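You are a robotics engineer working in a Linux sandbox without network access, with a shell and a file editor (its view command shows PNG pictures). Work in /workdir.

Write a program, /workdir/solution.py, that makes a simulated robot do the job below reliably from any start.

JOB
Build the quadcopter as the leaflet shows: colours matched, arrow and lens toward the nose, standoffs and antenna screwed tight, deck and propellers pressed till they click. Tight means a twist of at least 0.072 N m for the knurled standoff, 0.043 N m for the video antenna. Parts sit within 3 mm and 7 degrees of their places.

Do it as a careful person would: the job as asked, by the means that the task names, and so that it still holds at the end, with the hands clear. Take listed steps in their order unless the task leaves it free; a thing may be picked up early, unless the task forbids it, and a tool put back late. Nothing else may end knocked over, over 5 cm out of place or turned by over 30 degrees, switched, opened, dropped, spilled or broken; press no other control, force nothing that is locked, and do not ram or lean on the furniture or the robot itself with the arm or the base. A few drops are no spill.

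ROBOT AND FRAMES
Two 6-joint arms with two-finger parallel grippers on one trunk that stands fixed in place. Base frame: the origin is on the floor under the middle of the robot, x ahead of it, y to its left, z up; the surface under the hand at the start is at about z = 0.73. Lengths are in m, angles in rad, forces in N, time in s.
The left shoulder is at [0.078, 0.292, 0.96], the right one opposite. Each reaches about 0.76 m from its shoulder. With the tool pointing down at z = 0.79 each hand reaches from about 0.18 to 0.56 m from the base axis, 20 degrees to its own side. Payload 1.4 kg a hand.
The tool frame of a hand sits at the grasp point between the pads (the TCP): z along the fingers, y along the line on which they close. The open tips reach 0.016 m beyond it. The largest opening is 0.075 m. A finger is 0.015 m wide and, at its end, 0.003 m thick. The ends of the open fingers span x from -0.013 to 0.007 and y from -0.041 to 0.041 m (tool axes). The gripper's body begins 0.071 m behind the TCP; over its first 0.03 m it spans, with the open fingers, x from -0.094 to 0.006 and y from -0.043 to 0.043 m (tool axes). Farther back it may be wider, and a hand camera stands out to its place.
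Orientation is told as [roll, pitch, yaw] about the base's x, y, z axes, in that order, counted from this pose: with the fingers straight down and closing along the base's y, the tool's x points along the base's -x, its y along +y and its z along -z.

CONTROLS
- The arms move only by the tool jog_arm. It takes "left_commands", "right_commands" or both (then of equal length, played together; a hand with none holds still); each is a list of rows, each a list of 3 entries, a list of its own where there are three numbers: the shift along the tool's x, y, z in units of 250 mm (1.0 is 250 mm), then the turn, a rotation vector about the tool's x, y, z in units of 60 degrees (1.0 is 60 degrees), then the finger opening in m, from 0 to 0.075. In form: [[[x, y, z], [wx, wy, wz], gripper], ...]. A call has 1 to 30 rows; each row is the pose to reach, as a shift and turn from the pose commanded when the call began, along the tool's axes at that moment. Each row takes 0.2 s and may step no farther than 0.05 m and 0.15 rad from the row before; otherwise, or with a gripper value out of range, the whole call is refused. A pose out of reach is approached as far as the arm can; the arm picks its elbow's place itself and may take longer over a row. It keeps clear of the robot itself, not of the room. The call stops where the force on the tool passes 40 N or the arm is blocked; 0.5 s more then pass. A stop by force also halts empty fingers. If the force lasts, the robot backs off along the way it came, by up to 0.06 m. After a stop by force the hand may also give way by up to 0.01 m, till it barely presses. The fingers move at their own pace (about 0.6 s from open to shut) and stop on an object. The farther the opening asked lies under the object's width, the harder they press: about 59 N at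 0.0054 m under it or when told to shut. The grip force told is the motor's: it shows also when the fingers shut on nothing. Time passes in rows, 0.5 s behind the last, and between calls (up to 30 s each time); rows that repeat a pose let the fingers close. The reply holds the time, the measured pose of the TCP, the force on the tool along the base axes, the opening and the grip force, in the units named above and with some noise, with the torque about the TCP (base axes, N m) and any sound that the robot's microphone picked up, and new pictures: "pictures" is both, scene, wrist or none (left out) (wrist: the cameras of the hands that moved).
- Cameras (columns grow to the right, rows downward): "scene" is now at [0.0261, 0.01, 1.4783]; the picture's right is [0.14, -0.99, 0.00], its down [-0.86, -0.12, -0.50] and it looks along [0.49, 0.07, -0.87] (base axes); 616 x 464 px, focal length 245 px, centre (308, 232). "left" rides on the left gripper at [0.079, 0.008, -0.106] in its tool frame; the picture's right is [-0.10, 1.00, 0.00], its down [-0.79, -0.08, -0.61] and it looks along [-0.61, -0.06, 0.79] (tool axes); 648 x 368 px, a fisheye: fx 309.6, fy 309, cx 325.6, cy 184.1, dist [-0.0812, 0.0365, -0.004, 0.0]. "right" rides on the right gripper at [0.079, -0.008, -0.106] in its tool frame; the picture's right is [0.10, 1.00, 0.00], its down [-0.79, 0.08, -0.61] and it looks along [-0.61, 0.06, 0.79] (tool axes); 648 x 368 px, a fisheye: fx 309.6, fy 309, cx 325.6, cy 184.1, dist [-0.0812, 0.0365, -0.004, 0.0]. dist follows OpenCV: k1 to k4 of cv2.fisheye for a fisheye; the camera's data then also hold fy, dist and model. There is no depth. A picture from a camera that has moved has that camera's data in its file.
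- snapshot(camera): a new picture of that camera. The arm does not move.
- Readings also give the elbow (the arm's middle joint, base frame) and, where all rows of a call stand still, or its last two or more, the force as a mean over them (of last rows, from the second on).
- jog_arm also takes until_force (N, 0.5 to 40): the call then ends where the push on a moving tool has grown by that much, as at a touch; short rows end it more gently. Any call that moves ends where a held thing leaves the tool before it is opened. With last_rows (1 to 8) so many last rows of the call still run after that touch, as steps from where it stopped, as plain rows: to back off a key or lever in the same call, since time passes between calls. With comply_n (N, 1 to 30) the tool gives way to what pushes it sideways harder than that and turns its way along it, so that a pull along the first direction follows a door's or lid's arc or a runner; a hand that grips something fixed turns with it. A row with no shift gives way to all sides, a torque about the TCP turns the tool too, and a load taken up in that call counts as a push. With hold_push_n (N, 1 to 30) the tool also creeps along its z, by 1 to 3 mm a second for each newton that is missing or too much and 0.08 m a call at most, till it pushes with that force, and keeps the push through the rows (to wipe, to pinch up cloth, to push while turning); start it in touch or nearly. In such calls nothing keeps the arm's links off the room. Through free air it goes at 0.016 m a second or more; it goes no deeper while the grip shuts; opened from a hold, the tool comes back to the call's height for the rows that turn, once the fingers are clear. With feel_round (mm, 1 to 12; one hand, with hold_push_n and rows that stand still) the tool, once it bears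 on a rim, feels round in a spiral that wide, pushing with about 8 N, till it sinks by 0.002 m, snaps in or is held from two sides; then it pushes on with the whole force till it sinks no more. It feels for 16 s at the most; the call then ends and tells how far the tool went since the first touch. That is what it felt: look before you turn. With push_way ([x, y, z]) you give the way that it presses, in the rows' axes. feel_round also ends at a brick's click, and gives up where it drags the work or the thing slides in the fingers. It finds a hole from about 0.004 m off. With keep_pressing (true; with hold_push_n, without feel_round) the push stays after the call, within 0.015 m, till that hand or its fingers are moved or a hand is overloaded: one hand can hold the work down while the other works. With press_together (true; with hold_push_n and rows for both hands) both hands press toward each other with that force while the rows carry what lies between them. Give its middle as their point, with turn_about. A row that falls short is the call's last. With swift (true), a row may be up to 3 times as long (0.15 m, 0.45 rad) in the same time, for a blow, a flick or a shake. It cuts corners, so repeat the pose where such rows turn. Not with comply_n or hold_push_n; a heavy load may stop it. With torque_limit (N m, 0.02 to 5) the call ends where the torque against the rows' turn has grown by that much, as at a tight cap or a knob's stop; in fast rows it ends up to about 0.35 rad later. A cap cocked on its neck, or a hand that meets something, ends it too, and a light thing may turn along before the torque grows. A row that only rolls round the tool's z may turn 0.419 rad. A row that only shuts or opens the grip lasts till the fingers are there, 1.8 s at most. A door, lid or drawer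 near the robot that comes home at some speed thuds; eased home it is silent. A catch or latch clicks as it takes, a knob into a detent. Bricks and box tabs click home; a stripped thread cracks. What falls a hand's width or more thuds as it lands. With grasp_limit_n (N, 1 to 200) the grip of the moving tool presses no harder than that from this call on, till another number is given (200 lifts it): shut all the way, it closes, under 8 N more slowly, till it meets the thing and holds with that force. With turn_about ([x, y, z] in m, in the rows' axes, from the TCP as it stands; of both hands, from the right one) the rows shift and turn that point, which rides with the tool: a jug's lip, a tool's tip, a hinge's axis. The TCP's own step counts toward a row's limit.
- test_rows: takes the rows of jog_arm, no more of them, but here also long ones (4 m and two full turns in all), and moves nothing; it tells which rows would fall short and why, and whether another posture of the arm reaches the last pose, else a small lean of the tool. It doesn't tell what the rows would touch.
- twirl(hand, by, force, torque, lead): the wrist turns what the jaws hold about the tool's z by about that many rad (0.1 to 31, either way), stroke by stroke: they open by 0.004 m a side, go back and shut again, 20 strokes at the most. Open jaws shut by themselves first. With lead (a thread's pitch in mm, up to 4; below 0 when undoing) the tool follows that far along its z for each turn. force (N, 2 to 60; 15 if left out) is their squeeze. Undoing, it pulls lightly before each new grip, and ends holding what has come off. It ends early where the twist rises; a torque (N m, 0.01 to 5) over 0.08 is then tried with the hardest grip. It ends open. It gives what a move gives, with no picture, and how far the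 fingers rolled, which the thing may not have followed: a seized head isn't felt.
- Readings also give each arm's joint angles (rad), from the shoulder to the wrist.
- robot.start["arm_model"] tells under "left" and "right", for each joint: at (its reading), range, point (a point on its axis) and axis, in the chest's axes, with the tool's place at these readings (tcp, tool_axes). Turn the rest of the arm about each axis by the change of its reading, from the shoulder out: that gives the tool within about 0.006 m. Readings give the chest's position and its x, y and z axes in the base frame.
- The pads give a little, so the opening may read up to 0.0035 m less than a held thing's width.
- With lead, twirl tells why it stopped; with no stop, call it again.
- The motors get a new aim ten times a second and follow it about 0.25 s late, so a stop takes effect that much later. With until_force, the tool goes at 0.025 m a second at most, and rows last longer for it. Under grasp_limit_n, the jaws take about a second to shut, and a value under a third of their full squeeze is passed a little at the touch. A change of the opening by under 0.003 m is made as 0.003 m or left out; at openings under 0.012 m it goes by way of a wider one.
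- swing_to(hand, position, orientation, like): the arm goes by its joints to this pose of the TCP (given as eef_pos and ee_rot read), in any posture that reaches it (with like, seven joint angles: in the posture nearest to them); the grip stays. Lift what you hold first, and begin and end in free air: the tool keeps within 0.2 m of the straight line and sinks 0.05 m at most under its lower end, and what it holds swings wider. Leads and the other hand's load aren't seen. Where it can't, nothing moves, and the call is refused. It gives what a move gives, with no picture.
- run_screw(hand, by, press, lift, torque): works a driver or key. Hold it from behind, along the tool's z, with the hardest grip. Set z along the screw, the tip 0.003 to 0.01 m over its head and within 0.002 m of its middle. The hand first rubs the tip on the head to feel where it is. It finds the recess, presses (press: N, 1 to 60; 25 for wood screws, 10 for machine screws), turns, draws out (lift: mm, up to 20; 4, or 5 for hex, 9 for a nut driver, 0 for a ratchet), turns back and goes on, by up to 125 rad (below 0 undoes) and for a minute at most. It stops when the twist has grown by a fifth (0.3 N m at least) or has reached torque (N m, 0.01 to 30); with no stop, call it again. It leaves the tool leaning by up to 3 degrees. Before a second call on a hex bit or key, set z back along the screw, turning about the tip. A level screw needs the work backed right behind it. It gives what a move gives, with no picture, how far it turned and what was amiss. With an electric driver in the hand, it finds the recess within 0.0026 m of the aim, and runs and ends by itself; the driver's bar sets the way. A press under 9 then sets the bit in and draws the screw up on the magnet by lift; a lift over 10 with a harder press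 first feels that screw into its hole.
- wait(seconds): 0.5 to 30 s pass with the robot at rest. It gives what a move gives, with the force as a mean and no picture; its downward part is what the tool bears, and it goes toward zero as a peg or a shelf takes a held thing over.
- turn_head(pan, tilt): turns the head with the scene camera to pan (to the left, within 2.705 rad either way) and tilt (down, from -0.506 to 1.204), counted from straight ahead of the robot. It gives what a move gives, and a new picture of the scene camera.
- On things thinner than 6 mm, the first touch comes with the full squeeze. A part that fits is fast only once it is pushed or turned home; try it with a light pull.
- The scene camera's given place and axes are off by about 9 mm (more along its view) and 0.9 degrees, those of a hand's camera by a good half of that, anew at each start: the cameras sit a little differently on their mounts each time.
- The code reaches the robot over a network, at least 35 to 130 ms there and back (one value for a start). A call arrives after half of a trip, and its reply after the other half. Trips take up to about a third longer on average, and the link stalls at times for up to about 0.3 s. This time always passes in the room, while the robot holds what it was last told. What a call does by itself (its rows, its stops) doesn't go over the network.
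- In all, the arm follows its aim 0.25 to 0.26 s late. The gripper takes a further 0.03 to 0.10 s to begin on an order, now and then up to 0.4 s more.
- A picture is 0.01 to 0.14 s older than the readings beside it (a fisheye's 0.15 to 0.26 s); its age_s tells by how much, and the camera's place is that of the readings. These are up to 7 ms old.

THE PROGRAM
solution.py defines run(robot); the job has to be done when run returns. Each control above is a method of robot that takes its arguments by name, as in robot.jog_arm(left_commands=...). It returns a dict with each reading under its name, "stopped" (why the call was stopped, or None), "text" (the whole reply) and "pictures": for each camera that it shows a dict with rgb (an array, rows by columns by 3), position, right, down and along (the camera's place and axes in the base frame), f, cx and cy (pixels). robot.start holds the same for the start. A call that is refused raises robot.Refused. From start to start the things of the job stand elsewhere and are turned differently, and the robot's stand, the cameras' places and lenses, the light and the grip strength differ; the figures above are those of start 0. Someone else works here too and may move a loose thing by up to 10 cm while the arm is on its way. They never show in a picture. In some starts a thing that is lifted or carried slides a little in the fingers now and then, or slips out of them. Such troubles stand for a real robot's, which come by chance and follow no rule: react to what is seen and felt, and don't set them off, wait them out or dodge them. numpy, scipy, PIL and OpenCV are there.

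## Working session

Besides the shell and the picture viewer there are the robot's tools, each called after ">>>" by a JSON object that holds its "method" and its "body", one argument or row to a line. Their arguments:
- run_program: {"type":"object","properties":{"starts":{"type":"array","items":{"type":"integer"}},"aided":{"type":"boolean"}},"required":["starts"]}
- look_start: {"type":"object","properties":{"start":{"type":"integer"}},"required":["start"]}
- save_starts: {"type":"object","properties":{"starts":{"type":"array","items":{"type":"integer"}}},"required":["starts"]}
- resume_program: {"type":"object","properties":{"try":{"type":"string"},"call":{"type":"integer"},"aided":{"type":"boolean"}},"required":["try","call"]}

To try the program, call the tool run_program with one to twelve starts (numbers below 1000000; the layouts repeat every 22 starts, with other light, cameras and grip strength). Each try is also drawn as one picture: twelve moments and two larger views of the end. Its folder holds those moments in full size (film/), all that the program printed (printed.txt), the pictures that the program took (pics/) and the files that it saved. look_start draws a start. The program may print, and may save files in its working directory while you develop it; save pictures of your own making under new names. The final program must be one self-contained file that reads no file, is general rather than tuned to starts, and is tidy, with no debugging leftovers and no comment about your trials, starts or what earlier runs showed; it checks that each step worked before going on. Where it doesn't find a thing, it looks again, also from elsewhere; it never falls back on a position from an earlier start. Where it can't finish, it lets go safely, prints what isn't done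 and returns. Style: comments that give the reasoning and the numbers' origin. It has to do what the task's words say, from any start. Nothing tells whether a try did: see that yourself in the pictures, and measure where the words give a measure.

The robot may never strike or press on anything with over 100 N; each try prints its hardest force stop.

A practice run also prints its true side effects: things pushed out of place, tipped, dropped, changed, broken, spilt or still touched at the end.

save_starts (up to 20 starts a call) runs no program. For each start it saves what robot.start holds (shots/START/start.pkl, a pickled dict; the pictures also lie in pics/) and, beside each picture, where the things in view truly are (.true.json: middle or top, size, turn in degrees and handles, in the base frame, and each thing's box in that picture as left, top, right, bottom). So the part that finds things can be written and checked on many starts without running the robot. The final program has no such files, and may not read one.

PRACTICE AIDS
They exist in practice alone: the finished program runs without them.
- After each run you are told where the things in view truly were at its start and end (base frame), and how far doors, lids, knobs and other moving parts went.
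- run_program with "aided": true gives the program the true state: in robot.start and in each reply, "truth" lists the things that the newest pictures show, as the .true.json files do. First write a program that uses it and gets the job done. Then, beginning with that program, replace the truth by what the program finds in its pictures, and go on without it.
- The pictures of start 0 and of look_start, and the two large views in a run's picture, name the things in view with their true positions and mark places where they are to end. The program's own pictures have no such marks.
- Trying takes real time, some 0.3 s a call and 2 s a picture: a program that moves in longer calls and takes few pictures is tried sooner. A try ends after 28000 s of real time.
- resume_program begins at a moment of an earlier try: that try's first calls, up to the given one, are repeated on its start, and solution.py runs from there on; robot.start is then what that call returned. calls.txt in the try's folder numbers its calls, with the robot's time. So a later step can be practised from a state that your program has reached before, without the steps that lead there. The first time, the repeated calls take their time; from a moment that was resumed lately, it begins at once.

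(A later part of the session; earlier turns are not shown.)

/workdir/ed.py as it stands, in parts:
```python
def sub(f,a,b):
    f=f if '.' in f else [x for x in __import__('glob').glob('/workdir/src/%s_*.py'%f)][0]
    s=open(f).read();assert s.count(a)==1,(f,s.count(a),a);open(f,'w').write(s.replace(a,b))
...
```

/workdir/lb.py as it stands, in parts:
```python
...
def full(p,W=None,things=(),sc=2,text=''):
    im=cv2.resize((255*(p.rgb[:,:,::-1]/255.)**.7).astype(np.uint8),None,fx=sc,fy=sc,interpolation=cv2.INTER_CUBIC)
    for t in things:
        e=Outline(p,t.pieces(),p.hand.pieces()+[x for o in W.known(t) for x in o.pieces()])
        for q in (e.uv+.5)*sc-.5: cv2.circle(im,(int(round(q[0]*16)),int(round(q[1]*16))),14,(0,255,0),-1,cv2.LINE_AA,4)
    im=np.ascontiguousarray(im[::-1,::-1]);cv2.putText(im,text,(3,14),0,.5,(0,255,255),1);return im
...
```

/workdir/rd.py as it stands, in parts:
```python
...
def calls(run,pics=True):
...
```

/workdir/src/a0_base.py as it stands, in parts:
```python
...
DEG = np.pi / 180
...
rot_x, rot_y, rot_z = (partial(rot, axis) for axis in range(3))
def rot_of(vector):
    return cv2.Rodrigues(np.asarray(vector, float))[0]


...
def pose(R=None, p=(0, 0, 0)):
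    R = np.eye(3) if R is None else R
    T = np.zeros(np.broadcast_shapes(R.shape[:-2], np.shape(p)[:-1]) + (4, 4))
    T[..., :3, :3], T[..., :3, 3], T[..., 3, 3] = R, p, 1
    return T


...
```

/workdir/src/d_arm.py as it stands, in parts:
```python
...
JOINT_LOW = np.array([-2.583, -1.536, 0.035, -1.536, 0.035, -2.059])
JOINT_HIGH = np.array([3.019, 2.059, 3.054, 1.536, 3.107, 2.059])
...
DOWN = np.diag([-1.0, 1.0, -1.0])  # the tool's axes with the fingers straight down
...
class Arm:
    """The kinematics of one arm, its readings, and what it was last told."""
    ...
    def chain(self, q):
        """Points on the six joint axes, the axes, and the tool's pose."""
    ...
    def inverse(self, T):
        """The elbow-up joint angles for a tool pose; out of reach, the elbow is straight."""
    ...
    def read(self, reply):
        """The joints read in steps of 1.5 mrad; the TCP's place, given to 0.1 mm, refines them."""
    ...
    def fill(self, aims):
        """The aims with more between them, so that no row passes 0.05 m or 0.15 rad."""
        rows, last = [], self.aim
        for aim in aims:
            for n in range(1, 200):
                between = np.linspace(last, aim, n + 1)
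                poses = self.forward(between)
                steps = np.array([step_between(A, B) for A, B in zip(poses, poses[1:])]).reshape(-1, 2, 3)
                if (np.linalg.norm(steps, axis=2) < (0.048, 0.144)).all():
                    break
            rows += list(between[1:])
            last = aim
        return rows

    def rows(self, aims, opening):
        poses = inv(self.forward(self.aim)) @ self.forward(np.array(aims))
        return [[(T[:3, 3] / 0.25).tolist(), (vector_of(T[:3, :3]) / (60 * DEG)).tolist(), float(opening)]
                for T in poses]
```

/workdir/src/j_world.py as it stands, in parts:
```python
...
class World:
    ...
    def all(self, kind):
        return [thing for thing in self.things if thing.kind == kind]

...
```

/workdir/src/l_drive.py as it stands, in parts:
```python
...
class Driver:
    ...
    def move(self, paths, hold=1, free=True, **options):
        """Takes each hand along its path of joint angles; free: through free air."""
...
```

>>> {"method": "run_program", "body": {
  "starts": [44,57,46,58,61,45,49,60]
}}

```text
start 44: the program ran to its end; ended at 1060 s after 462 calls; force stops 0; side effects: none; picture: runs/012_start44/film.png
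truly, at the start (base frame, m): quadcopter frame middle [0.419, 0.08, 0.745], turned -93.0 degrees; red motor arm middle [0.675, 0.516, 0.748], turned 172.0 degrees; blue motor arm middle [0.349, 0.376, 0.748], turned -159.0 degrees; red motor arm middle [0.476, 0.194, 0.748], turned 89.0 degrees; blue motor arm middle [0.64, 0.387, 0.748], turned 4.0 degrees; arm clamp plate middle [0.364, 0.192, 0.743], turned 51.0 degrees; green power board middle [0.322, -0.055, 0.734], turned -119.0 degrees; flight controller middle [0.627, -0.334, 0.736], turned 48.0 degrees; nose camera middle [0.604, 0.027, 0.741], turned 72.0 degrees; radio receiver middle [0.455, -0.052, 0.739], turned 136.0 degrees; small flight battery middle [0.298, -0.157, 0.743], turned 56.0 degrees; red propeller middle [0.353, 0.442, 0.739], turned -4.0 degrees; blue propeller middle [0.344, 0.529, 0.739], turned -45.0 degrees; red propeller middle [0.476, 0.395, 0.739], turned -121.0 degrees; blue propeller middle [0.649, 0.464, 0.739], turned 177.0 degrees; knurled standoff middle [0.659, -0.233, 0.736], turned -136.0 degrees
truly, at the end (base frame, m): quadcopter frame middle [0.402, 0.095, 0.745], turned -147.0 degrees; red motor arm middle [0.391, 0.015, 0.754], turned -99.0 degrees; blue motor arm middle [0.329, 0.104, 0.754], turned 171.0 degrees; red motor arm middle [0.418, 0.166, 0.754], turned 81.0 degrees; blue motor arm middle [0.48, 0.078, 0.754], turned -9.0 degrees; arm clamp plate middle [0.405, 0.091, 0.764], turned -57.0 degrees; green power board middle [0.405, 0.091, 0.758], turned -57.0 degrees; flight controller middle [0.405, 0.091, 0.769], turned -57.0 degrees; nose camera middle [0.441, 0.035, 0.756], turned -147.0 degrees; radio receiver middle [0.378, 0.134, 0.76],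 turned -141.0 degrees; small flight battery middle [0.298, -0.157, 0.743], turned 56.0 degrees; red propeller middle [0.353, 0.442, 0.739], turned -4.0 degrees; red propeller middle [0.476, 0.395, 0.739], turned -121.0 degrees; blue propeller middle [0.649, 0.464, 0.739], turned 177.0 degrees; knurled standoff middle [0.659, -0.233, 0.736], turned -136.0 degrees; knurled standoff middle [0.425, -0.221, 0.736], turned 98.0 degrees
failed receiver
failed antenna

start 57: the program ran to its end; ended at 464 s after 221 calls; force stops 0; side effects: none; picture: runs/012_start57/film.png
truly, at the start (base frame, m): quadcopter frame middle [0.414, 0.174, 0.745], turned -171.0 degrees; red motor arm middle [0.297, 0.262, 0.748], turned 58.0 degrees; blue motor arm middle [0.343, 0.402, 0.748], turned 27.0 degrees; red motor arm middle [0.481, 0.359, 0.754], turned 99.0 degrees; blue motor arm middle [0.561, 0.187, 0.748], turned 49.0 degrees; arm clamp plate middle [0.374, -0.073, 0.745], turned -23.0 degrees; green power board middle [0.417, 0.026, 0.734], turned -81.0 degrees; flight controller middle [0.337, 0.025, 0.736], turned 66.0 degrees; nose camera middle [0.294, -0.034, 0.741], turned 51.0 degrees; radio receiver middle [0.468, 0.026, 0.739], turned -155.0 degrees; small flight battery middle [0.675, -0.3, 0.743], turned -18.0 degrees; red propeller middle [0.436, 0.534, 0.739], turned 171.0 degrees; blue propeller middle [0.722, 0.313, 0.739], turned 175.0 degrees; red propeller middle [0.298, 0.52, 0.739], turned -37.0 degrees; blue propeller middle [0.561, 0.484, 0.739], turned -5.0 degrees; knurled standoff middle [0.489, -0.253, 0.736], turned -110.0 degrees
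truly, at the end (base frame, m): quadcopter frame middle [0.433, 0.168, 0.745], turned -10.0 degrees; red motor arm middle [0.37, 0.13, 0.754], turned -145.0 degrees; blue motor arm middle [0.39, 0.236, 0.754], turned 125.0 degrees; red motor arm middle [0.496, 0.217, 0.754], turned 35.0 degrees; blue motor arm middle [0.477, 0.111, 0.754], turned -55.0 degrees; arm clamp plate middle [0.383, -0.072, 0.745], turned -20.0 degrees; green power board middle [0.417, 0.026, 0.734], turned -81.0 degrees; flight controller middle [0.337, 0.025, 0.736], turned 66.0 degrees; nose camera middle [0.294, -0.034, 0.741], turned 51.0 degrees; radio receiver middle [0.468, 0.026, 0.739], turned -155.0 degrees; small flight battery middle [0.306, 0.179, 0.743], turned 3.0 degrees; red propeller middle [0.436, 0.534, 0.739], turned 171.0 degrees; blue propeller middle [0.722, 0.313, 0.739], turned 175.0 degrees; red propeller middle [0.298, 0.52, 0.739], turned -37.0 degrees; blue propeller middle [0.561, 0.484, 0.739], turned -5.0 degrees; knurled standoff middle [0.489, -0.253, 0.736], turned -110.0 degrees
failed clamp plate
failed standoff
failed standoff
failed standoff
failed standoff
failed deck
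failed battery

start 46: the program ran to its end; ended at 1054 s after 451 calls; force stops 0; side effects: none; picture: runs/012_start46/film.png
truly, at the start (base frame, m): quadcopter frame middle [0.354, -0.122, 0.745], turned -84.0 degrees; red motor arm middle [0.342, -0.018, 0.748], turned -176.0 degrees; blue motor arm middle [0.289, 0.095, 0.748], turned -68.0 degrees; red motor arm middle [0.21, 0.082, 0.748], turned 87.0 degrees; blue motor arm middle [0.622, 0.341, 0.748], turned -180.0 degrees; arm clamp plate middle [0.339, -0.319, 0.754], turned 8.0 degrees; green power board middle [0.188, -0.117, 0.734], turned 147.0 degrees; flight controller middle [0.325, -0.336, 0.736], turned -121.0 degrees; nose camera middle [0.474, -0.134, 0.741], turned -143.0 degrees; radio receiver middle [0.233, -0.237, 0.739], turned 90.0 degrees; small flight battery middle [0.481, -0.346, 0.743], turned -78.0 degrees; red propeller middle [0.204, 0.258, 0.739], turned 80.0 degrees; blue propeller middle [0.279, 0.442, 0.739], turned 175.0 degrees; red propeller middle [0.332, 0.374, 0.739], turned -165.0 degrees; blue propeller middle [0.426, 0.276, 0.739], turned -29.0 degrees; knurled standoff middle [0.561, -0.346, 0.736], turned 0.0 degrees
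truly, at the end (base frame, m): quadcopter frame middle [0.332, -0.069, 0.745], turned -6.0 degrees; red motor arm middle [0.39, -0.014, 0.754], turned 42.0 degrees; blue motor arm middle [0.383, -0.122, 0.754], turned -48.0 degrees; red motor arm middle [0.21, 0.082, 0.748], turned 87.0 degrees; blue motor arm middle [0.297, 0.003, 0.757], turned 110.0 degrees; arm clamp plate middle [0.187, -0.03, 0.743], turned -48.0 degrees; green power board middle [0.188, -0.117, 0.734], turned 147.0 degrees; flight controller middle [0.343, 0.098, 0.736], turned 0.0 degrees; nose camera middle [0.339, 0.002, 0.756], turned -5.0 degrees; radio receiver middle [0.376, -0.342, 0.739], turned 150.0 degrees; small flight battery middle [0.481, -0.346, 0.743], turned -78.0 degrees; red propeller middle [0.204, 0.258, 0.739], turned 80.0 degrees; blue propeller middle [0.279, 0.051, 0.78], turned 109.0 degrees; red propeller middle [0.332, 0.374, 0.739], turned -165.0 degrees; blue propeller middle [0.487, 0.322, 0.737], turned -179.0 degrees; knurled standoff middle [0.561, -0.346, 0.736], turned 0.0 degrees
failed find flight controller
failed red arm
failed blue arm
failed clamp plate
failed power board
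failed flight controller
failed receiver
failed antenna
failed red propeller
failed red propeller
failed blue propeller
failed blue propeller

start 58: the program ran to its end; ended at 601 s after 292 calls; force stops 0; side effects: none; picture: runs/012_start58/film.png
truly, at the start (base frame, m): quadcopter frame middle [0.492, 0.033, 0.745], turned -95.0 degrees; red motor arm middle [0.327, 0.328, 0.748], turned 158.0 degrees; blue motor arm middle [0.465, 0.306, 0.754], turned 89.0 degrees; red motor arm middle [0.331, 0.095, 0.748], turned 96.0 degrees; blue motor arm middle [0.559, 0.164, 0.748], turned -159.0 degrees; arm clamp plate middle [0.281, -0.083, 0.743], turned 13.0 degrees; green power board middle [0.543, -0.261, 0.734], turned 66.0 degrees; flight controller middle [0.33, -0.436, 0.736], turned -18.0 degrees; nose camera middle [0.419, -0.055, 0.741], turned 69.0 degrees; radio receiver middle [0.431, -0.273, 0.739], turned 3.0 degrees; small flight battery middle [0.333, -0.27, 0.743], turned 56.0 degrees; red propeller middle [0.37, 0.498, 0.739], turned 1.0 degrees; blue propeller middle [0.627, 0.316, 0.739], turned -6.0 degrees; red propeller middle [0.636, 0.399, 0.739], turned -18.0 degrees; blue propeller middle [0.439, 0.454, 0.739], turned 173.0 degrees; knurled standoff middle [0.437, -0.436, 0.736], turned 104.0 degrees
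truly, at the end (base frame, m): quadcopter frame middle [0.409, 0.076, 0.745], turned 164.0 degrees; red motor arm middle [0.34, 0.034, 0.754], turned -151.0 degrees; blue motor arm middle [0.446, 0.005, 0.754], turned -59.0 degrees; red motor arm middle [0.473, 0.109, 0.754], turned 31.0 degrees; blue motor arm middle [0.368, 0.136, 0.754], turned 122.0 degrees; arm clamp plate middle [0.407, 0.071, 0.764], turned -106.0 degrees; green power board middle [0.543, -0.261, 0.734], turned 66.0 degrees; flight controller middle [0.33, -0.436, 0.736], turned -18.0 degrees; nose camera middle [0.419, -0.055, 0.741], turned 69.0 degrees; radio receiver middle [0.431, -0.273, 0.739], turned 3.0 degrees; small flight battery middle [0.311, -0.14, 0.743], turned 19.0 degrees; red propeller middle [0.37, 0.498, 0.739], turned 1.0 degrees; blue propeller middle [0.627, 0.316, 0.739], turned -6.0 degrees; red propeller middle [0.636, 0.399, 0.739], turned -18.0 degrees; blue propeller middle [0.439, 0.454, 0.739], turned 173.0 degrees; knurled standoff middle [0.437, -0.436, 0.736], turned 104.0 degrees
failed standoff
failed standoff
failed standoff
failed standoff
failed battery

start 61: the simulator could not run this start; take another

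start 45: the program ran to its end; ended at 519 s after 246 calls; force stops 0; side effects: none; picture: runs/012_start45/film.png
truly, at the start (base frame, m): quadcopter frame middle [0.317, -0.045, 0.745], turned 61.0 degrees; red motor arm middle [0.215, 0.145, 0.748], turned 107.0 degrees; blue motor arm middle [0.426, 0.26, 0.754], turned 97.0 degrees; red motor arm middle [0.448, 0.41, 0.748], turned 115.0 degrees; blue motor arm middle [0.581, 0.315, 0.748], turned 179.0 degrees; arm clamp plate middle [0.196, -0.348, 0.743], turned 145.0 degrees; green power board middle [0.487, -0.093, 0.734], turned -47.0 degrees; flight controller middle [0.281, -0.334, 0.736], turned 178.0 degrees; nose camera middle [0.665, -0.41, 0.741], turned 132.0 degrees; radio receiver middle [0.555, -0.29, 0.739], turned -17.0 degrees; small flight battery middle [0.418, -0.343, 0.743], turned -78.0 degrees; red propeller middle [0.326, 0.329, 0.739], turned -18.0 degrees; blue propeller middle [0.209, 0.326, 0.739], turned -100.0 degrees; red propeller middle [0.347, 0.104, 0.739], turned 12.0 degrees; blue propeller middle [0.508, 0.078, 0.739], turned -173.0 degrees; knurled standoff middle [0.567, -0.182, 0.736], turned 179.0 degrees
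truly, at the end (base frame, m): quadcopter frame middle [0.304, -0.043, 0.745], turned 8.0 degrees; red motor arm middle [0.215, 0.145, 0.748], turned 107.0 degrees; blue motor arm middle [0.407, 0.114, 0.742], turned 53.0 degrees; red motor arm middle [0.448, 0.41, 0.748], turned 115.0 degrees; blue motor arm middle [0.242, 0.008, 0.754], turned 144.0 degrees; arm clamp plate middle [0.304, -0.039, 0.764], turned -172.0 degrees; green power board middle [0.487, -0.093, 0.734], turned -47.0 degrees; flight controller middle [0.281, -0.334, 0.736], turned 178.0 degrees; nose camera middle [0.665, -0.41, 0.741], turned 132.0 degrees; radio receiver middle [0.555, -0.29, 0.739], turned -17.0 degrees; small flight battery middle [0.303, -0.038, 0.801], turned -172.0 degrees; red propeller middle [0.326, 0.329, 0.739], turned -18.0 degrees; blue propeller middle [0.209, 0.326, 0.739], turned -100.0 degrees; red propeller middle [0.347, 0.104, 0.739], turned 12.0 degrees; blue propeller middle [0.508, 0.078, 0.739], turned -173.0 degrees; knurled standoff middle [0.567, -0.182, 0.736], turned 179.0 degrees
failed red arm
failed red arm
failed blue arm
failed blue arm
failed standoff
failed standoff
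failed standoff
failed standoff

start 49: the program ran to its end; ended at 1132 s after 585 calls; force stops 0; side effects: none; picture: runs/012_start49/film.png
truly, at the start (base frame, m): quadcopter frame middle [0.315, -0.044, 0.745], turned 67.0 degrees; red motor arm middle [0.269, 0.102, 0.748], turned -130.0 degrees; blue motor arm middle [0.499, 0.143, 0.748], turned 170.0 degrees; red motor arm middle [0.349, 0.309, 0.748], turned -162.0 degrees; blue motor arm middle [0.548, 0.032, 0.748], turned -97.0 degrees; arm clamp plate middle [0.432, 0.067, 0.743], turned 91.0 degrees; green power board middle [0.224, -0.234, 0.734], turned -53.0 degrees; flight controller middle [0.562, -0.251, 0.736], turned -177.0 degrees; nose camera middle [0.664, -0.405, 0.741], turned 107.0 degrees; radio receiver middle [0.564, -0.088, 0.739], turned 178.0 degrees; small flight battery middle [0.273, -0.407, 0.743], turned 86.0 degrees; red propeller middle [0.627, 0.287, 0.739], turned 51.0 degrees; blue propeller middle [0.369, 0.431, 0.739], turned 173.0 degrees; red propeller middle [0.492, 0.024, 0.739], turned -92.0 degrees; blue propeller middle [0.229, 0.304, 0.739], turned 66.0 degrees; knurled standoff middle [0.498, -0.356, 0.736], turned -71.0 degrees
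truly, at the end (base frame, m): quadcopter frame middle [0.342, -0.013, 0.745], turned 40.0 degrees; red motor arm middle [0.345, 0.066, 0.754], turned 85.0 degrees; blue motor arm middle [0.466, 0.322, 0.748], turned 90.0 degrees; red motor arm middle [0.333, -0.086, 0.754], turned -95.0 degrees; blue motor arm middle [0.288, 0.023, 0.763], turned 177.0 degrees; arm clamp plate middle [0.432, 0.067, 0.743], turned 91.0 degrees; green power board middle [0.224, -0.234, 0.734], turned -53.0 degrees; flight controller middle [0.562, -0.251, 0.736], turned -177.0 degrees; nose camera middle [0.664, -0.405, 0.741], turned 107.0 degrees; radio receiver middle [0.564, -0.088, 0.739], turned 178.0 degrees; small flight battery middle [0.273, -0.407, 0.743], turned 86.0 degrees; red propeller middle [0.627, 0.287, 0.739], turned 51.0 degrees; blue propeller middle [0.369, 0.431, 0.739], turned 173.0 degrees; red propeller middle [0.492, 0.024, 0.739], turned -92.0 degrees; blue propeller middle [0.229, 0.304, 0.739], turned 66.0 degrees; knurled standoff middle [0.498, -0.356, 0.736], turned -71.0 degrees
failed blue arm
failed blue arm
failed clamp plate
failed power board

start 60: the simulator could not run this start; take another
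```

```bash
cd /workdir && cat ed.py && ls runs/ | tail -12 && for s in 44 57 46 58 45 49; do echo "== $s"; grep -E "STEP|TROUBLE|CRASH|STOP|SOUND" runs/012_start$s/log.txt | cut -c1-110 | awk '{printf "%s | ", $0} END {print ""}'; done
```

```text
def sub(f,a,b):
    f=f if '.' in f else [x for x in __import__('glob').glob('/workdir/src/%s_*.py'%f)][0]
    s=open(f).read();assert s.count(a)==1,(f,s.count(a),a);open(f,'w').write(s.replace(a,b))
def between(f,a,z,b):
    "replace from a up to (not including) z"
    f=f if '.' in f else [x for x in __import__('glob').glob('/workdir/src/%s_*.py'%f)][0]
    s=open(f).read();assert s.count(a)==1,(f,s.count(a),a);i=s.index(a);j=s.index(z,i+1) if z else len(s);open(f,'w').write(s[:i]+b+s[j:])
010_start57
010_start58
010_start62
011_start1
012_start44
012_start45
012_start46
012_start49
012_start57
012_start58
012_start60
012_start61
== 44
32 27 STEP frame | 36 59 TROUBLE the clamp plate isn't where it was | 36 59 STEP frame | 52 92 STEP red arm | 68 125 STEP red arm | 73 139 TROUBLE a finger met something at the red arm | 73 139 STEP red arm | 112 218 STEP blue arm | 131 258 STEP blue arm | 148 290 STEP clamp plate | 187 375 STEP power board | 193 391   STOP stopped in row 4 (left hand): the held thing left the tool; the commanded pose is now the measu | 194 392 TROUBLE the power board has slipped out | 194 392 STEP power board | 225 472 STEP flight controller | 263 560 STEP receiver | 298 629 TROUBLE the receiver isn't where it was | 298 629 STEP receiver | 379 785 TROUBLE the receiver isn't where it was | 380 788 STEP nose camera | 419 870 STEP antenna | 462 1060 TROUBLE the antenna doesn't sit right | 462 1060 STEP antenna | 462 1060 CRASH Traceback (most recent call last): | 
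== 57
33 26 STEP frame | 49 88 STEP red arm | 67 127 STEP red arm | 83 165 STEP blue arm | 99 194 STEP blue arm | 115 225 TROUBLE the blue arm doesn't sit right | 115 225 STEP blue arm | 133 259 STEP clamp plate | 140 273 TROUBLE the fingers missed the clamp plate | 140 273 STEP clamp plate | 149 292 TROUBLE the fingers missed the clamp plate | 150 293 STEP standoff | 169 341 TROUBLE a pose was out of reach | 169 341 STEP standoff | 171 345 TROUBLE a pose was out of reach | 172 347 STEP standoff | 173 350 TROUBLE a pose was out of reach | 173 350 STEP standoff | 174 352 TROUBLE a pose was out of reach | 174 352 STEP standoff | 175 355 TROUBLE a pose was out of reach | 175 355 STEP standoff | 176 358 TROUBLE a pose was out of reach | 176 358 STEP standoff | 177 361 TROUBLE a pose was out of reach | 177 361 STEP standoff | 178 364 TROUBLE a pose was out of reach | 178 364 STEP deck | 203 417 TROUBLE the deck isn't where it was | 203 417 STEP deck | 203 417 CRASH Traceback (most recent call last): | 203 417 STEP battery | 208 437 TROUBLE a finger met something at the battery | 208 437 STEP battery | 216 456 TROUBLE a pose was out of reach | 
== 46
32 26 STEP find flight controller | 45 58 TROUBLE a pose was out of reach | 48 63 STEP find clamp plate | 55 84 STEP frame | 88 161 STEP red arm | 117 209 STEP red arm | 119 220 TROUBLE a pose was out of reach | 119 220 STEP red arm | 121 224 TROUBLE a pose was out of reach | 122 226 STEP blue arm | 148 279 STEP blue arm | 154 298 TROUBLE a finger met something at the blue arm | 154 298 STEP blue arm | 171 328 TROUBLE the blue arm doesn't sit right | 172 330 STEP clamp plate | 174 343   STOP stopped in row 28 (right hand): the arm was blocked (arm near the robot's body); the commanded  | 174 343 TROUBLE stopped in row 28 (right hand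): the arm was blocked (arm near the robot's body); the commanded | 174 343 STEP clamp plate | 176 347 TROUBLE a pose was out of reach | 177 349 STEP power board | 180 363   STOP stopped in row 21 (left hand): the arm was blocked (arm near the robot's body); the commanded p | 180 363 TROUBLE stopped in row 21 (left hand): the arm was blocked (arm near the robot's body); the commanded  | 180 363 STEP power board | 182 369 TROUBLE a pose was out of reach | 183 370 STEP flight controller | 226 448 TROUBLE a pose was out of reach | 226 448 STEP flight controller | 243 490 TROUBLE a pose was out of reach | 252 505 STEP receiver | 257 519 TROUBLE a finger met something at the receiver | 257 519 STEP receiver | 276 561 TROUBLE the receiver isn't in the fingers as it was | 286 578 STEP nose camera | 306 619 STEP antenna | 329 734   STOP the twist at the wrist rose to the torque asked for | 331 753   STOP the twist at the wrist rose to the torque asked for | 335 757 TROUBLE the antenna doesn't sit right | 335 757 STEP antenna | 335 757 CRASH Traceback (most recent call last): | 335 757 STEP red propeller | 336 764 TROUBLE a pose was out of reach | 336 764 STEP red propeller | 338 768 TROUBLE a pose was out of reach | 339 770 STEP red propeller | 340 773 TROUBLE a pose was out of reach | 340 773 STEP red propeller | 342 777 TROUBLE a pose was out of reach | 343 778 STEP blue propeller | 354 805 TROUBLE the blue propeller isn't in the fingers as it was | 354 805 STEP blue propeller | 380 858   SOUND heard: snap | 387 869 TROUBLE the frame isn't where it was | 388 872 STEP blue propeller | 424 984 TROUBLE the blue propeller isn't where it was | 424 984 STEP blue propeller | 450 1052 TROUBLE the blue propeller isn't where it was | 
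== 58
32 27 STEP frame | 67 101 STEP red arm | 105 167 TROUBLE the red arm doesn't go on | 105 167 STEP red arm | 131 217 STEP red arm | 149 257 STEP blue arm | 177 311 STEP blue arm | 194 350 STEP clamp plate | 210 384 STEP standoff | 234 449 TROUBLE a finger met something at the standoff | 234 449 STEP standoff | 236 458 TROUBLE a pose was out of reach | 237 459 STEP standoff | 238 463 TROUBLE a pose was out of reach | 238 463 STEP standoff | 240 468 TROUBLE a pose was out of reach | 240 468 STEP standoff | 241 472 TROUBLE a pose was out of reach | 241 472 STEP standoff | 242 475 TROUBLE a pose was out of reach | 242 475 STEP standoff | 243 478 TROUBLE a pose was out of reach | 243 478 STEP standoff | 244 481 TROUBLE a pose was out of reach | 244 481 STEP deck | 263 527   SOUND heard: snap | 270 539 STEP battery | 271 552   STOP stopped in row 9 (right hand): the held thing left the tool; the commanded pose is now the meas | 271 552 TROUBLE stopped in row 9 (right hand): the held thing left the tool; the commanded pose is now the mea | 271 552 STEP battery | 272 554   STOP stopped in row 4 (right hand): the held thing left the tool; the commanded pose is now the meas | 283 581 TROUBLE the frame isn't where it was | 291 601   SOUND heard: thud | 
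== 45
32 26 STEP find standoff | 66 95 STEP frame | 74 124   STOP stopped in row 4 (left hand): the held thing left the tool; the commanded pose is now the measur | 75 126 TROUBLE the frame has slipped out | 75 126 STEP frame | 97 178 STEP red arm | 100 194 TROUBLE a pose was out of reach | 100 194 STEP red arm | 102 199 TROUBLE a pose was out of reach | 103 200 STEP red arm | 104 203 TROUBLE a pose was out of reach | 104 203 STEP red arm | 106 207 TROUBLE a pose was out of reach | 107 209 STEP blue arm | 117 237   STOP stopped in row 16 (left hand): the held thing left the tool; the commanded pose is now the meas | 117 237 TROUBLE stopped in row 16 (left hand): the held thing left the tool; the commanded pose is now the mea | 117 237 STEP blue arm | 129 261 TROUBLE a pose was out of reach | 139 280 STEP blue arm | 171 333 TROUBLE the blue arm doesn't sit right | 171 333 STEP blue arm | 175 350 TROUBLE a pose was out of reach | 176 352 STEP clamp plate | 194 390 STEP standoff | 196 403 TROUBLE a pose was out of reach | 196 403 STEP standoff | 198 408 TROUBLE a pose was out of reach | 198 408 STEP standoff | 199 411 TROUBLE a pose was out of reach | 199 411 STEP standoff | 200 414 TROUBLE a pose was out of reach | 200 414 STEP standoff | 201 417 TROUBLE a pose was out of reach | 201 417 STEP standoff | 202 420 TROUBLE a pose was out of reach | 202 420 STEP standoff | 203 424 TROUBLE a pose was out of reach | 203 424 STEP standoff | 204 428 TROUBLE a pose was out of reach | 204 428 STEP deck | 220 468   SOUND heard: snap | 228 478 STEP battery | 
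== 49
33 29 STEP frame | 49 87 STEP red arm | 64 121 STEP red arm | 80 152 STEP blue arm | 88 178 TROUBLE a pose was out of reach | 88 178 STEP blue arm | 109 220 TROUBLE the frame isn't where it was | 118 238 STEP blue arm | 197 376 TROUBLE the frame is nowhere to be seen | 197 376 STEP blue arm | 275 524 TROUBLE the frame is nowhere to be seen | 275 524 STEP clamp plate | 352 676 TROUBLE the frame is nowhere to be seen | 352 676 STEP clamp plate | 429 827 TROUBLE the frame is nowhere to be seen | 429 827 STEP power board | 506 981 TROUBLE the frame is nowhere to be seen | 506 981 STEP power board | 585 1131 TROUBLE the frame is nowhere to be seen | 
```

```bash
cd /workdir && cat lb.py rd.py boot.py; ls runs/012_start61 runs/012_start60; tail -3 runs/012_start61/log.txt; tail -3 runs/012_start60/log.txt; free -m
```

```text
# helpers for looking at logged runs
exec(open('boot.py').read())
exec(open('devtail.py').read().split('class Recorder')[0])
class Log:
    def __init__(s,run):
        s.run=run=glob.glob('runs/%s*'%run.replace('_','_start'))[0][5:];s.C={(c[5] if len(c)>5 else i):c for i,c in enumerate(calls(run,False))};s.S=[]
        f=open(f'runs/{run}/states.pkl','rb')
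        while True:
            try: s.S.append(pickle.load(f))
            except (EOFError,pickle.UnpicklingError): break
        s.W=World([Arm(n,s.C[min(s.C)][2]) for n in('left','right')])
    def at(s,n):
        c=[x for x in s.S if x[0]<=n][-1];set_state(s.W,c[2]);return s.W
    def look(s,n,fingers=True):
        "state at look n and its picture"
        c=[x for x in s.S if x[0]<=n and x[1].startswith('look')][-1];W=s.W;set_state(W,c[2]);h=W.hands[c[1]=='look right']
        d=dict(s.C[c[0]+1][2]['pictures'][h.name]);d['rgb']=cv2.imdecode(d['rgb'],1);p=Picture(h,d);p.beside=W.other(h).pieces();p.develop()
        if fingers: W.observe_fingers(p)
        return W,h,p
    def looks(s): return [x[0] for x in s.S if x[1].startswith('look')]
def full(p,W=None,things=(),sc=2,text=''):
    im=cv2.resize((255*(p.rgb[:,:,::-1]/255.)**.7).astype(np.uint8),None,fx=sc,fy=sc,interpolation=cv2.INTER_CUBIC)
    for t in things:
        e=Outline(p,t.pieces(),p.hand.pieces()+[x for o in W.known(t) for x in o.pieces()])
        for q in (e.uv+.5)*sc-.5: cv2.circle(im,(int(round(q[0]*16)),int(round(q[1]*16))),14,(0,255,0),-1,cv2.LINE_AA,4)
    im=np.ascontiguousarray(im[::-1,::-1]);cv2.putText(im,text,(3,14),0,.5,(0,255,255),1);return im
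def ortho(p,T,half,z=0,size=400,grid=5,axes=(0,1),centre=(0,0)):
    u,v=np.meshgrid(np.linspace(-half,half,size)+centre[0],np.linspace(half,-half,size)+centre[1]);P=np.full((size,size,3),z,float);P[...,axes[0]]=u;P[...,axes[1]]=v
    im=sample(p.rgb,p.project(apply(T,P*MM)),cv2.INTER_CUBIC)[...,::-1];im=(255*(im/max(1.,np.percentile(im,99))).clip(0,1)**.8).astype(np.uint8)
    for a in np.arange(-200,200,grid):
        for b in np.arange(-200,200,grid):
            x,y=(a-centre[0]+half)/(2*half)*(size-1),(half-b+centre[1])/(2*half)*(size-1)
            if 0<=x<size and 0<=y<size: cv2.circle(im,(int(round(x)),int(round(y))),1 if a or b else 3,(0,0,255) if a%10==0 and b%10==0 else (255,255,0),-1)
    return im
import pickle,cv2
def calls(run,pics=True):
    out=[];f=open(f'runs/{run}/calls.pkl','rb')
    while True:
        try: c=pickle.load(f)
        except (EOFError,pickle.UnpicklingError): return out
        if pics and isinstance(c[2],dict):
            for p in c[2]['pictures'].values(): p['rgb']=cv2.imdecode(p['rgb'],1)
        out.append(c)
exec(open('dev.py').read())
S9=[44,45,46,47,48,49,57,58,59,60,61,62]
def load(s,run='009',n=16):
    C=calls(f'{run}_start{s}');W=World([Arm(n,C[0][2]) for n in('left','right')]);pics=[]
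    for name,kw,r,*_ in C[1:]:
        if name=='snapshot':
            h=W.hands[kw['camera']=='right'];p=Picture(h,r['pictures'][h.name]);p.beside=W.hands[kw['camera']!='right'].pieces();pics.append(p)
            if len(pics)==n: break
        else:
            for h in W.hands: h.arm.read(r);h.stand(h.arm.q,h.arm.gap)
    return W,pics
KEEP=('stud','local','errors','found','quality','built','white','q','gap')
def state(W):
    B=W.belief.bodies
    return W.belief.P.copy(),[{**{k:v for k,v in vars(b).items() if k in KEEP},'_p':B.index(b.parent) if getattr(b,'parent',None) is not None else None} for b in B],W.table,W.site
def set_state(W,st):
    B=W.belief.bodies;W.belief.P=st[0].astype(float);W.table,W.site=st[2:4]
    for b,v in zip(B,st[1]):
        v=dict(v);p=v.pop('_p');vars(b).update(v)
        if hasattr(b,'parent'): b.parent=None if p is None else B[p]
    for h in W.hands: h.correct(0)
def reload(s,pics=True):
    if pics: W,pics=load(s)
    else:
        r=pickle.load(open('shots/0/start.pkl','rb'));W=World([Arm(n,r) for n in('left','right')]);pics=[]
    set_state(W,pickle.load(open(f'v/w{s}.pkl','rb')))
    for p in pics: p.recall();p.develop()
    return W,pics
def rays_at(lens,uv):
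    flat=(uv-lens.centre)/lens.f;a=np.linspace(0,1.5,200);off=np.interp(np.linalg.norm(flat,axis=-1),lens.bent(a),a)[...,None]
    return np.concatenate([unit(flat)*np.sin(off),np.cos(off)],axis=-1)
def pixels(p,pieces,others):
    m=p.covered(pieces);v,u=np.nonzero(cv2.dilate(m,np.ones((5,5),np.uint8)));r=rays_at(p.lens,np.c_[u,v].astype(float))@p.camera[:3,:3].T
    d,pa,n=cast(pieces,p.eye,r);d2=cast(others,p.eye,r)[0];pa=np.where(d<d2,pa,0)
    lab=np.zeros(m.shape,np.uint8);lab[v,u]=pa;k=np.ones((3,3),np.uint8)
    ok=(cv2.erode(lab,k)==cv2.dilate(lab,k))[v,u]&(pa>0)&p.lens.shows(np.c_[u,v])
    return np.c_[pa,n[:,2],p.level[v,u],p.hue[v,u]][ok]
def compare(W,s,least=.66):
    T=truth(s);out=[]
    for t in W.things:
        c=[x for x in T if x[0]==t.kind]
        if not t.found: out.append(t.kind+' MISSING');continue
        txt='%s %.2f'%(t.kind[:3]+t.kind.split()[-1][:1],t.quality)
        if c:
            x=min(c,key=lambda x:norm(apply(x[1],t.shape.middle)-t.middle));d=norm(apply(x[1],t.shape.middle)-t.middle)/MM;n=SYMMETRY.get(t.kind,1)
            a=wrap((yaw_of(t.pose)-yaw_of(x[1]))*n)/n/DEG
            if d>18 or abs(a)>6: txt+=' OFF %.0f/%.0f'%(d,a)
        if t.quality<least or 'OFF' in txt: out.append(txt)
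    return ', '.join(out)
def show(W,t,p,size=220,**kw):
    p.recall();e=Outline(p,t.pieces(),p.hand.pieces()+[x for o in W.known(t) for x in o.pieces()]);return overlay(p,e.uv if len(e) else p.project(t.middle[None]),size=size,**kw)
runs/012_start60:
calls.pkl
log.txt
pics
printed.txt
solution.py
states.pkl

runs/012_start61:
calls.pkl
log.txt
pics
printed.txt
solution.py
states.pkl
               total        used        free      shared  buff/cache   available
Mem:            3984         349        3381          13         475        3635
Swap:              0           0           0
```

```bash
cd /workdir && wc runs/012_start6[01]/* 2>/dev/null; cat runs/012_start61/printed.txt | tail; cat > t5.py <<'E'
from rd import *
import numpy as np
exec(open('dev.py').read())
for s in (57,46,58,45,49,44):
    C=calls('012_start%d'%s,False);seen=0;last=-9
    for c in C:
        r=c[2]
        if isinstance(r,dict) and 'out of reach' in r['text']:
            if c[5]-last>5:
                h='left' if 'left_commands' in c[1] else 'right'
                print(s,c[5],len(c[1].get(h+'_commands',[])),[l[:230] for l in r['text'].split('\n') if 'out of reach' in l],np.delete(r[h+'_joint angles'],2))
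            last=c[5]
E
./py t5.py
```

```text
   26982   163021  6388661 runs/012_start60/calls.pkl
       0        0        0 runs/012_start60/log.txt
       0        0        0 runs/012_start60/pics
       0        0        0 runs/012_start60/printed.txt
    2409    15252   124841 runs/012_start60/solution.py
       0        0        0 runs/012_start60/states.pkl
   26739   159142  6293647 runs/012_start61/calls.pkl
       0        0        0 runs/012_start61/log.txt
       0        0        0 runs/012_start61/pics
       0        0        0 runs/012_start61/printed.txt
    2409    15252   124841 runs/012_start61/solution.py
       0        0        0 runs/012_start61/states.pkl
   58539   352667 12931990 total
57 169 13 ["right hand out of reach, approached as far as the arm can: row 6 (row 6: the arm would meet the robot's body; short by 0.001 m and 0.052 rad)"] [ 1.23  0.71  1.68  0.7   1.81 -1.68]
57 216 24 ["right hand out of reach, approached as far as the arm can: row 23 (row 23: the arm would meet the robot's body; short by 0.013 m and 0.0 rad)"] [1.2  1.08 0.86 0.93 2.02 1.13]
46 45 4 ["right hand out of reach, approached as far as the arm can: row 3 (row 3: the arm would meet the robot's body; short by 0.011 m and 0.0 rad)"] [0.91 0.53 2.11 0.45 1.55 0.41]
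46 119 23 ["left hand out of reach, approached as far as the arm can: row 19 (row 19: the arm would meet the robot's body; short by 0.009 m and 0.035 rad)"] [ 1.12  0.46  2.03  0.72  1.6  -0.45]
46 176 10 ["right hand out of reach, approached as far as the arm can: row 5 (row 5: the arm would meet the robot's body; short by 0.006 m and 0.017 rad)"] [ 1.07  0.28  2.12  0.67  1.53 -0.97]
46 226 30 ["right hand out of reach, approached as far as the arm can: row 30 (row 30: the arm would meet the robot's body; short by 0.007 m and 0.07 rad)"] [ 0.96  0.31  2.27  0.5   1.54 -1.02]
46 243 14 ["left hand out of reach, approached as far as the arm can: row 10 (row 10: the arm would meet the robot's body; short by 0.025 m and 0.017 rad)"] [1.13 0.58 1.72 0.8  1.54 0.29]
46 336 22 ["right hand out of reach, approached as far as the arm can: row 18 (row 18: the arm would meet the robot's body; short by 0.027 m and 0.035 rad)"] [ 1.29  1.1   0.82  0.77  1.5  -0.05]
58 236 30 ["left hand out of reach, approached as far as the arm can: row 20 (row 20: the arm would meet the robot's body; short by 0.002 m and 0.07 rad)"] [1.17 0.81 1.54 0.76 2.27 0.35]
45 100 30 ["right hand out of reach, approached as far as the arm can: row 26 (row 26: the arm would meet the robot's body; short by 0.004 m and 0.017 rad)"] [ 1.14  0.72  1.56  0.76  1.49 -0.69]
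45 129 4 ["left hand out of reach, approached as far as the arm can: row 1 (row 1: the arm would meet the robot's body; short by 0.008 m and 0.0 rad)"] [1.07 0.36 2.16 0.2  1.7  0.39]
45 152 5 ["left hand out of reach, approached as far as the arm can: row 1 (row 1: the arm would meet the robot's body; short by 0.005 m and 0.0 rad)"] [1.02 0.6  1.89 0.47 1.6  0.36]
45 160 5 ["left hand out of reach, approached as far as the arm can: row 1 (row 1: the arm would meet the robot's body; short by 0.004 m and 0.0 rad)"] [1.02 0.59 1.9  0.46 1.59 0.36]
45 166 5 ["left hand out of reach, approached as far as the arm can: row 1 (row 1: the arm would meet the robot's body; short by 0.004 m and 0.0 rad)"] [1.02 0.59 1.91 0.45 1.59 0.35]
45 175 30 ["right hand out of reach, approached as far as the arm can: row 29 (row 29: the arm would meet the robot's body; short by 0.018 m and 0.105 rad)"] [ 1.15  0.55  1.8   0.84  1.71 -1.24]
45 196 30 ["left hand out of reach, approached as far as the arm can: row 22 (row 22: the arm would meet the robot's body; short by 0.017 m and 0.035 rad)"] [1.17 0.62 1.8  0.06 1.92 0.39]
49 88 25 ["right hand out of reach, approached as far as the arm can: row 20 (row 20: the arm would meet the robot's body; short by 0.01 m and 0.07 rad)"] [1.15 0.4  2.   0.39 2.16 1.02]
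```

View /workdir/runs/012_start46/film.png

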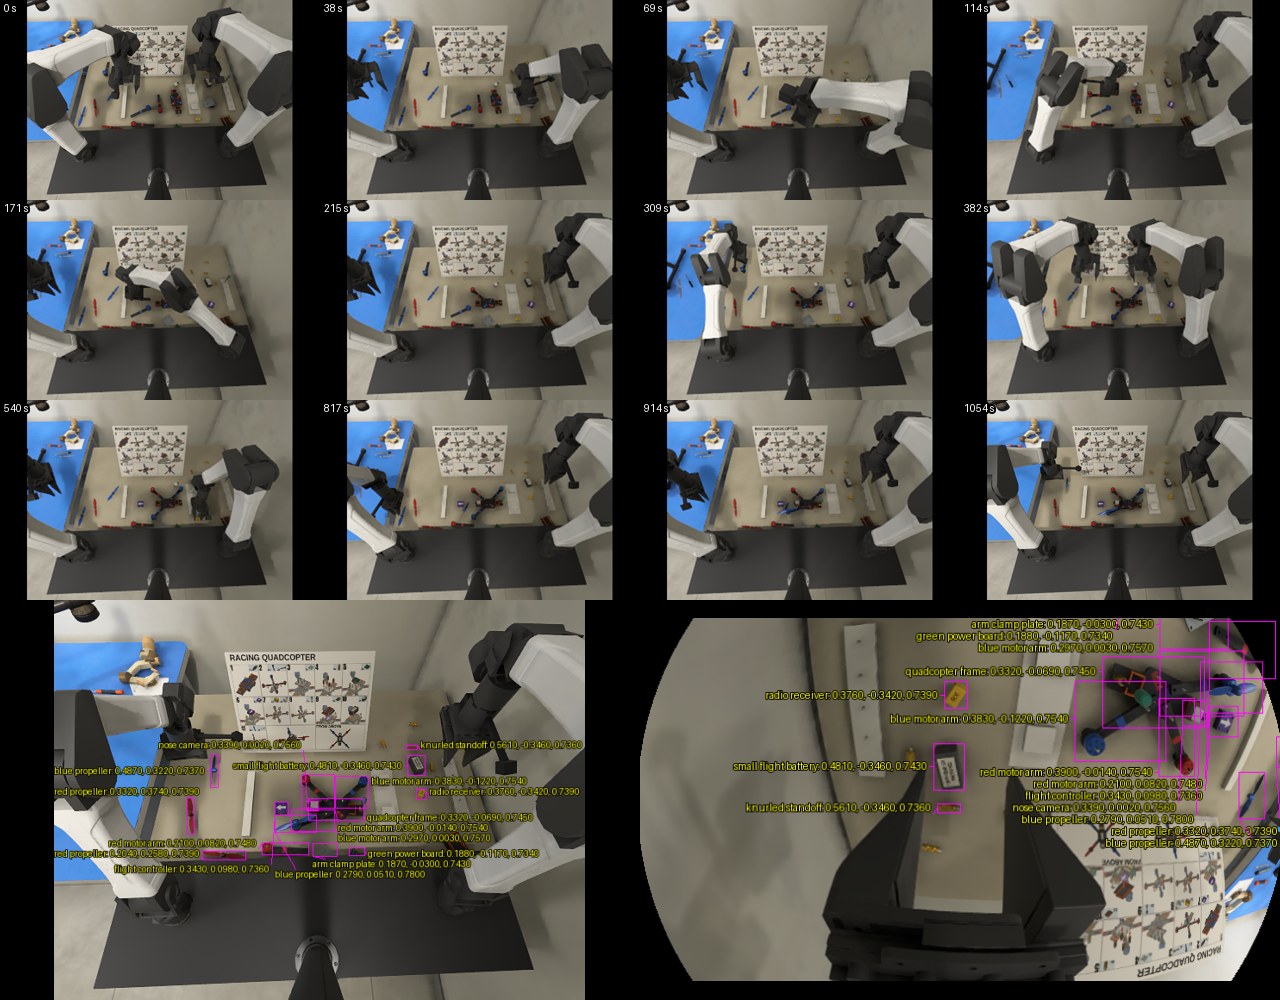

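```bash
cd /workdir && cat > t5.py <<'E'
from rd import *
import numpy as np
exec(open('dev.py').read())
np.set_printoptions(precision=3,suppress=True,linewidth=200)
for s in (57,46,58,45,49,44):
    C=calls('012_start%d'%s,False);seen=0;last=-9
    for c in C:
        r=c[2]
        if isinstance(r,dict) and ('out of reach' in r['text'] or 'near the robot' in r['text']):
            if c[5]-last>5:
                h='left' if 'left_commands' in c[1] else 'right';o='left' if h=='right' else 'right'
                A=Arm(h,r);P,_,T=A.chain(A.q);f=np.array([1,A.side,1])
                print(s,c[5],h[0],'elbow',P[2]*f,'j4',P[3]*f,'wrist',P[4]*f,'tcp',T[:3,3]*f,'cam',(T@(0.079,0,-.106,1))[:3]*f,'other q1 %.2f'%r[o+'_joint angles'][0])
            last=c[5]
E
./py t5.py
```

```text
57 169 r elbow [ 0.125 -0.12   1.161] j4 [0.196 0.078 1.022] wrist [0.198 0.082 0.948] tcp [0.278 0.066 0.797] cam [0.328 0.05  0.919] other q1 -0.50
57 216 r elbow [ 0.151 -0.064  1.085] j4 [0.24  0.169 1.053] wrist [0.248 0.188 0.982] tcp [0.292 0.2   0.816] cam [0.171 0.193 0.869] other q1 -0.50
46 45 r elbow [ 0.155 -0.179  1.188] j4 [ 0.26  -0.045  1.002] wrist [ 0.263 -0.041  0.928] tcp [ 0.227 -0.052  0.761] cam [ 0.155 -0.096  0.863] other q1 -0.50
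46 119 l elbow [ 0.12  -0.176  1.196] j4 [0.205 0.    1.037] wrist [ 0.203 -0.004  0.964] tcp [ 0.203 -0.06   0.801] cam [ 0.203 -0.131  0.912] other q1 -0.11
46 174 r elbow [ 0.109 -0.219  1.213] j4 [ 0.217 -0.039  1.074] wrist [ 0.22  -0.035  1.   ] tcp [ 0.237 -0.062  0.831] cam [ 0.267 -0.143  0.931] other q1 -0.50
46 226 r elbow [ 0.118 -0.217  1.211] j4 [ 0.22  -0.069  1.035] wrist [ 0.222 -0.066  0.961] tcp [ 0.241 -0.096  0.793] cam [ 0.273 -0.174  0.894] other q1 -0.49
46 243 l elbow [ 0.13  -0.151  1.181] j4 [0.224 0.051 1.063] wrist [0.226 0.054 0.989] tcp [0.195 0.029 0.822] cam [ 0.143 -0.035  0.925] other q1 -0.10
46 336 r elbow [ 0.13  -0.054  1.079] j4 [0.198 0.187 1.05 ] wrist [0.207 0.218 0.983] tcp [0.207 0.25  0.814] cam [0.186 0.135 0.875] other q1 -0.50
58 236 l elbow [ 0.143 -0.105  1.142] j4 [0.228 0.094 1.013] wrist [0.229 0.096 0.939] tcp [0.303 0.026 0.8  ] cam [ 0.191 -0.01   0.861] other q1 -0.11
45 100 r elbow [ 0.14  -0.124  1.159] j4 [0.234 0.08  1.045] wrist [0.237 0.087 0.972] tcp [0.244 0.067 0.801] cam [ 0.268 -0.022  0.896] other q1 -0.50
45 129 l elbow [ 0.115 -0.2    1.207] j4 [ 0.206 -0.034  1.041] wrist [ 0.221 -0.007  0.973] tcp [0.24  0.017 0.804] cam [ 0.15  -0.057  0.867] other q1 -0.10
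45 152 l elbow [ 0.148 -0.156  1.178] j4 [0.251 0.011 1.019] wrist [0.258 0.022 0.946] tcp [0.243 0.019 0.775] cam [ 0.169 -0.043  0.865] other q1 -0.10
45 160 l elbow [ 0.148 -0.158  1.179] j4 [0.251 0.009 1.019] wrist [0.258 0.02  0.946] tcp [0.242 0.018 0.775] cam [ 0.168 -0.045  0.865] other q1 -0.10
45 166 l elbow [ 0.147 -0.159  1.18 ] j4 [0.25  0.007 1.019] wrist [0.257 0.019 0.947] tcp [0.243 0.017 0.775] cam [ 0.169 -0.046  0.865] other q1 -0.10
45 175 r elbow [ 0.124 -0.156  1.185] j4 [0.213 0.042 1.056] wrist [0.211 0.039 0.982] tcp [ 0.26  -0.008  0.824] cam [ 0.306 -0.05   0.94 ] other q1 -0.50
45 196 l elbow [ 0.128 -0.141  1.175] j4 [0.209 0.05  1.032] wrist [0.227 0.092 0.974] tcp [0.292 0.139 0.822] cam [0.188 0.061 0.847] other q1 -0.10
49 88 r elbow [ 0.111 -0.189  1.203] j4 [0.197 0.003 1.064] wrist [0.208 0.026 0.995] tcp [0.278 0.032 0.837] cam [0.15  0.028 0.87 ] other q1 -0.50
```

```bash
cd /workdir && ./py - <<'E'
from ed import *
sub('d','        for aim in aims:\n            for n in range(1, 200):','        for aim in np.clip(aims, JOINT_LOW + 0.01, JOINT_HIGH - 0.01):\n            for n in range(1, 200):')
E
cat > ex5.py <<'E'
def run(robot):
    D=Driver(robot);rng=np.random.default_rng(int(robot.start['left_eef_pos'][0]*1e4));out=[]
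    D.move({h:[h.arm.parked] for h in D.hands})
    for h in D.hands:
        A=h.arm;D.move({h:[A.inverse(pose(rot_z(A.side*.5)@DOWN,(.4,-.12*A.side,.95)))]},4);t0=time.time()
        while time.time()-t0<110:
            y=rng.uniform(-.35,.33)*A.side;z=.74+.22*rng.random()**1.5;a=rng.uniform(0,7);l=rng.uniform(0,45)*DEG*rng.random()**.5
            R=rot_of(l*np.array([np.cos(a),np.sin(a),0]))@rot_z(rng.uniform(-3.2,3.2))@DOWN
            P=pose(R,np.c_[np.linspace(.385,.14,29),np.full(29,y),np.full(29,z)]);q=A.inverse(P)
            ok=((q>JOINT_LOW+.03)&(q<JOINT_HIGH-.03)).all(1)&(q[:,2]>.35)
            if ok.sum()<15: continue
            i=np.flatnonzero(ok)
            if (np.diff(i)>1).any(): continue
            q=np.vstack([(A.aim+q[i[0]])/2,q[i]])
            try: r=robot.test_rows(**{h.name+'_commands':A.rows(q,.04)})
            except robot.Refused as e: r=str(e)
            out.append((h.name,q,r if isinstance(r,str) else {k:v for k,v in r.items() if k!='pictures'}))
        D.move({h:[h.arm.parked]})
    pickle.dump(out,open('probe.pkl','wb'));print(len(out))
E
./mk ex5.py
```

```text
(no output)
```

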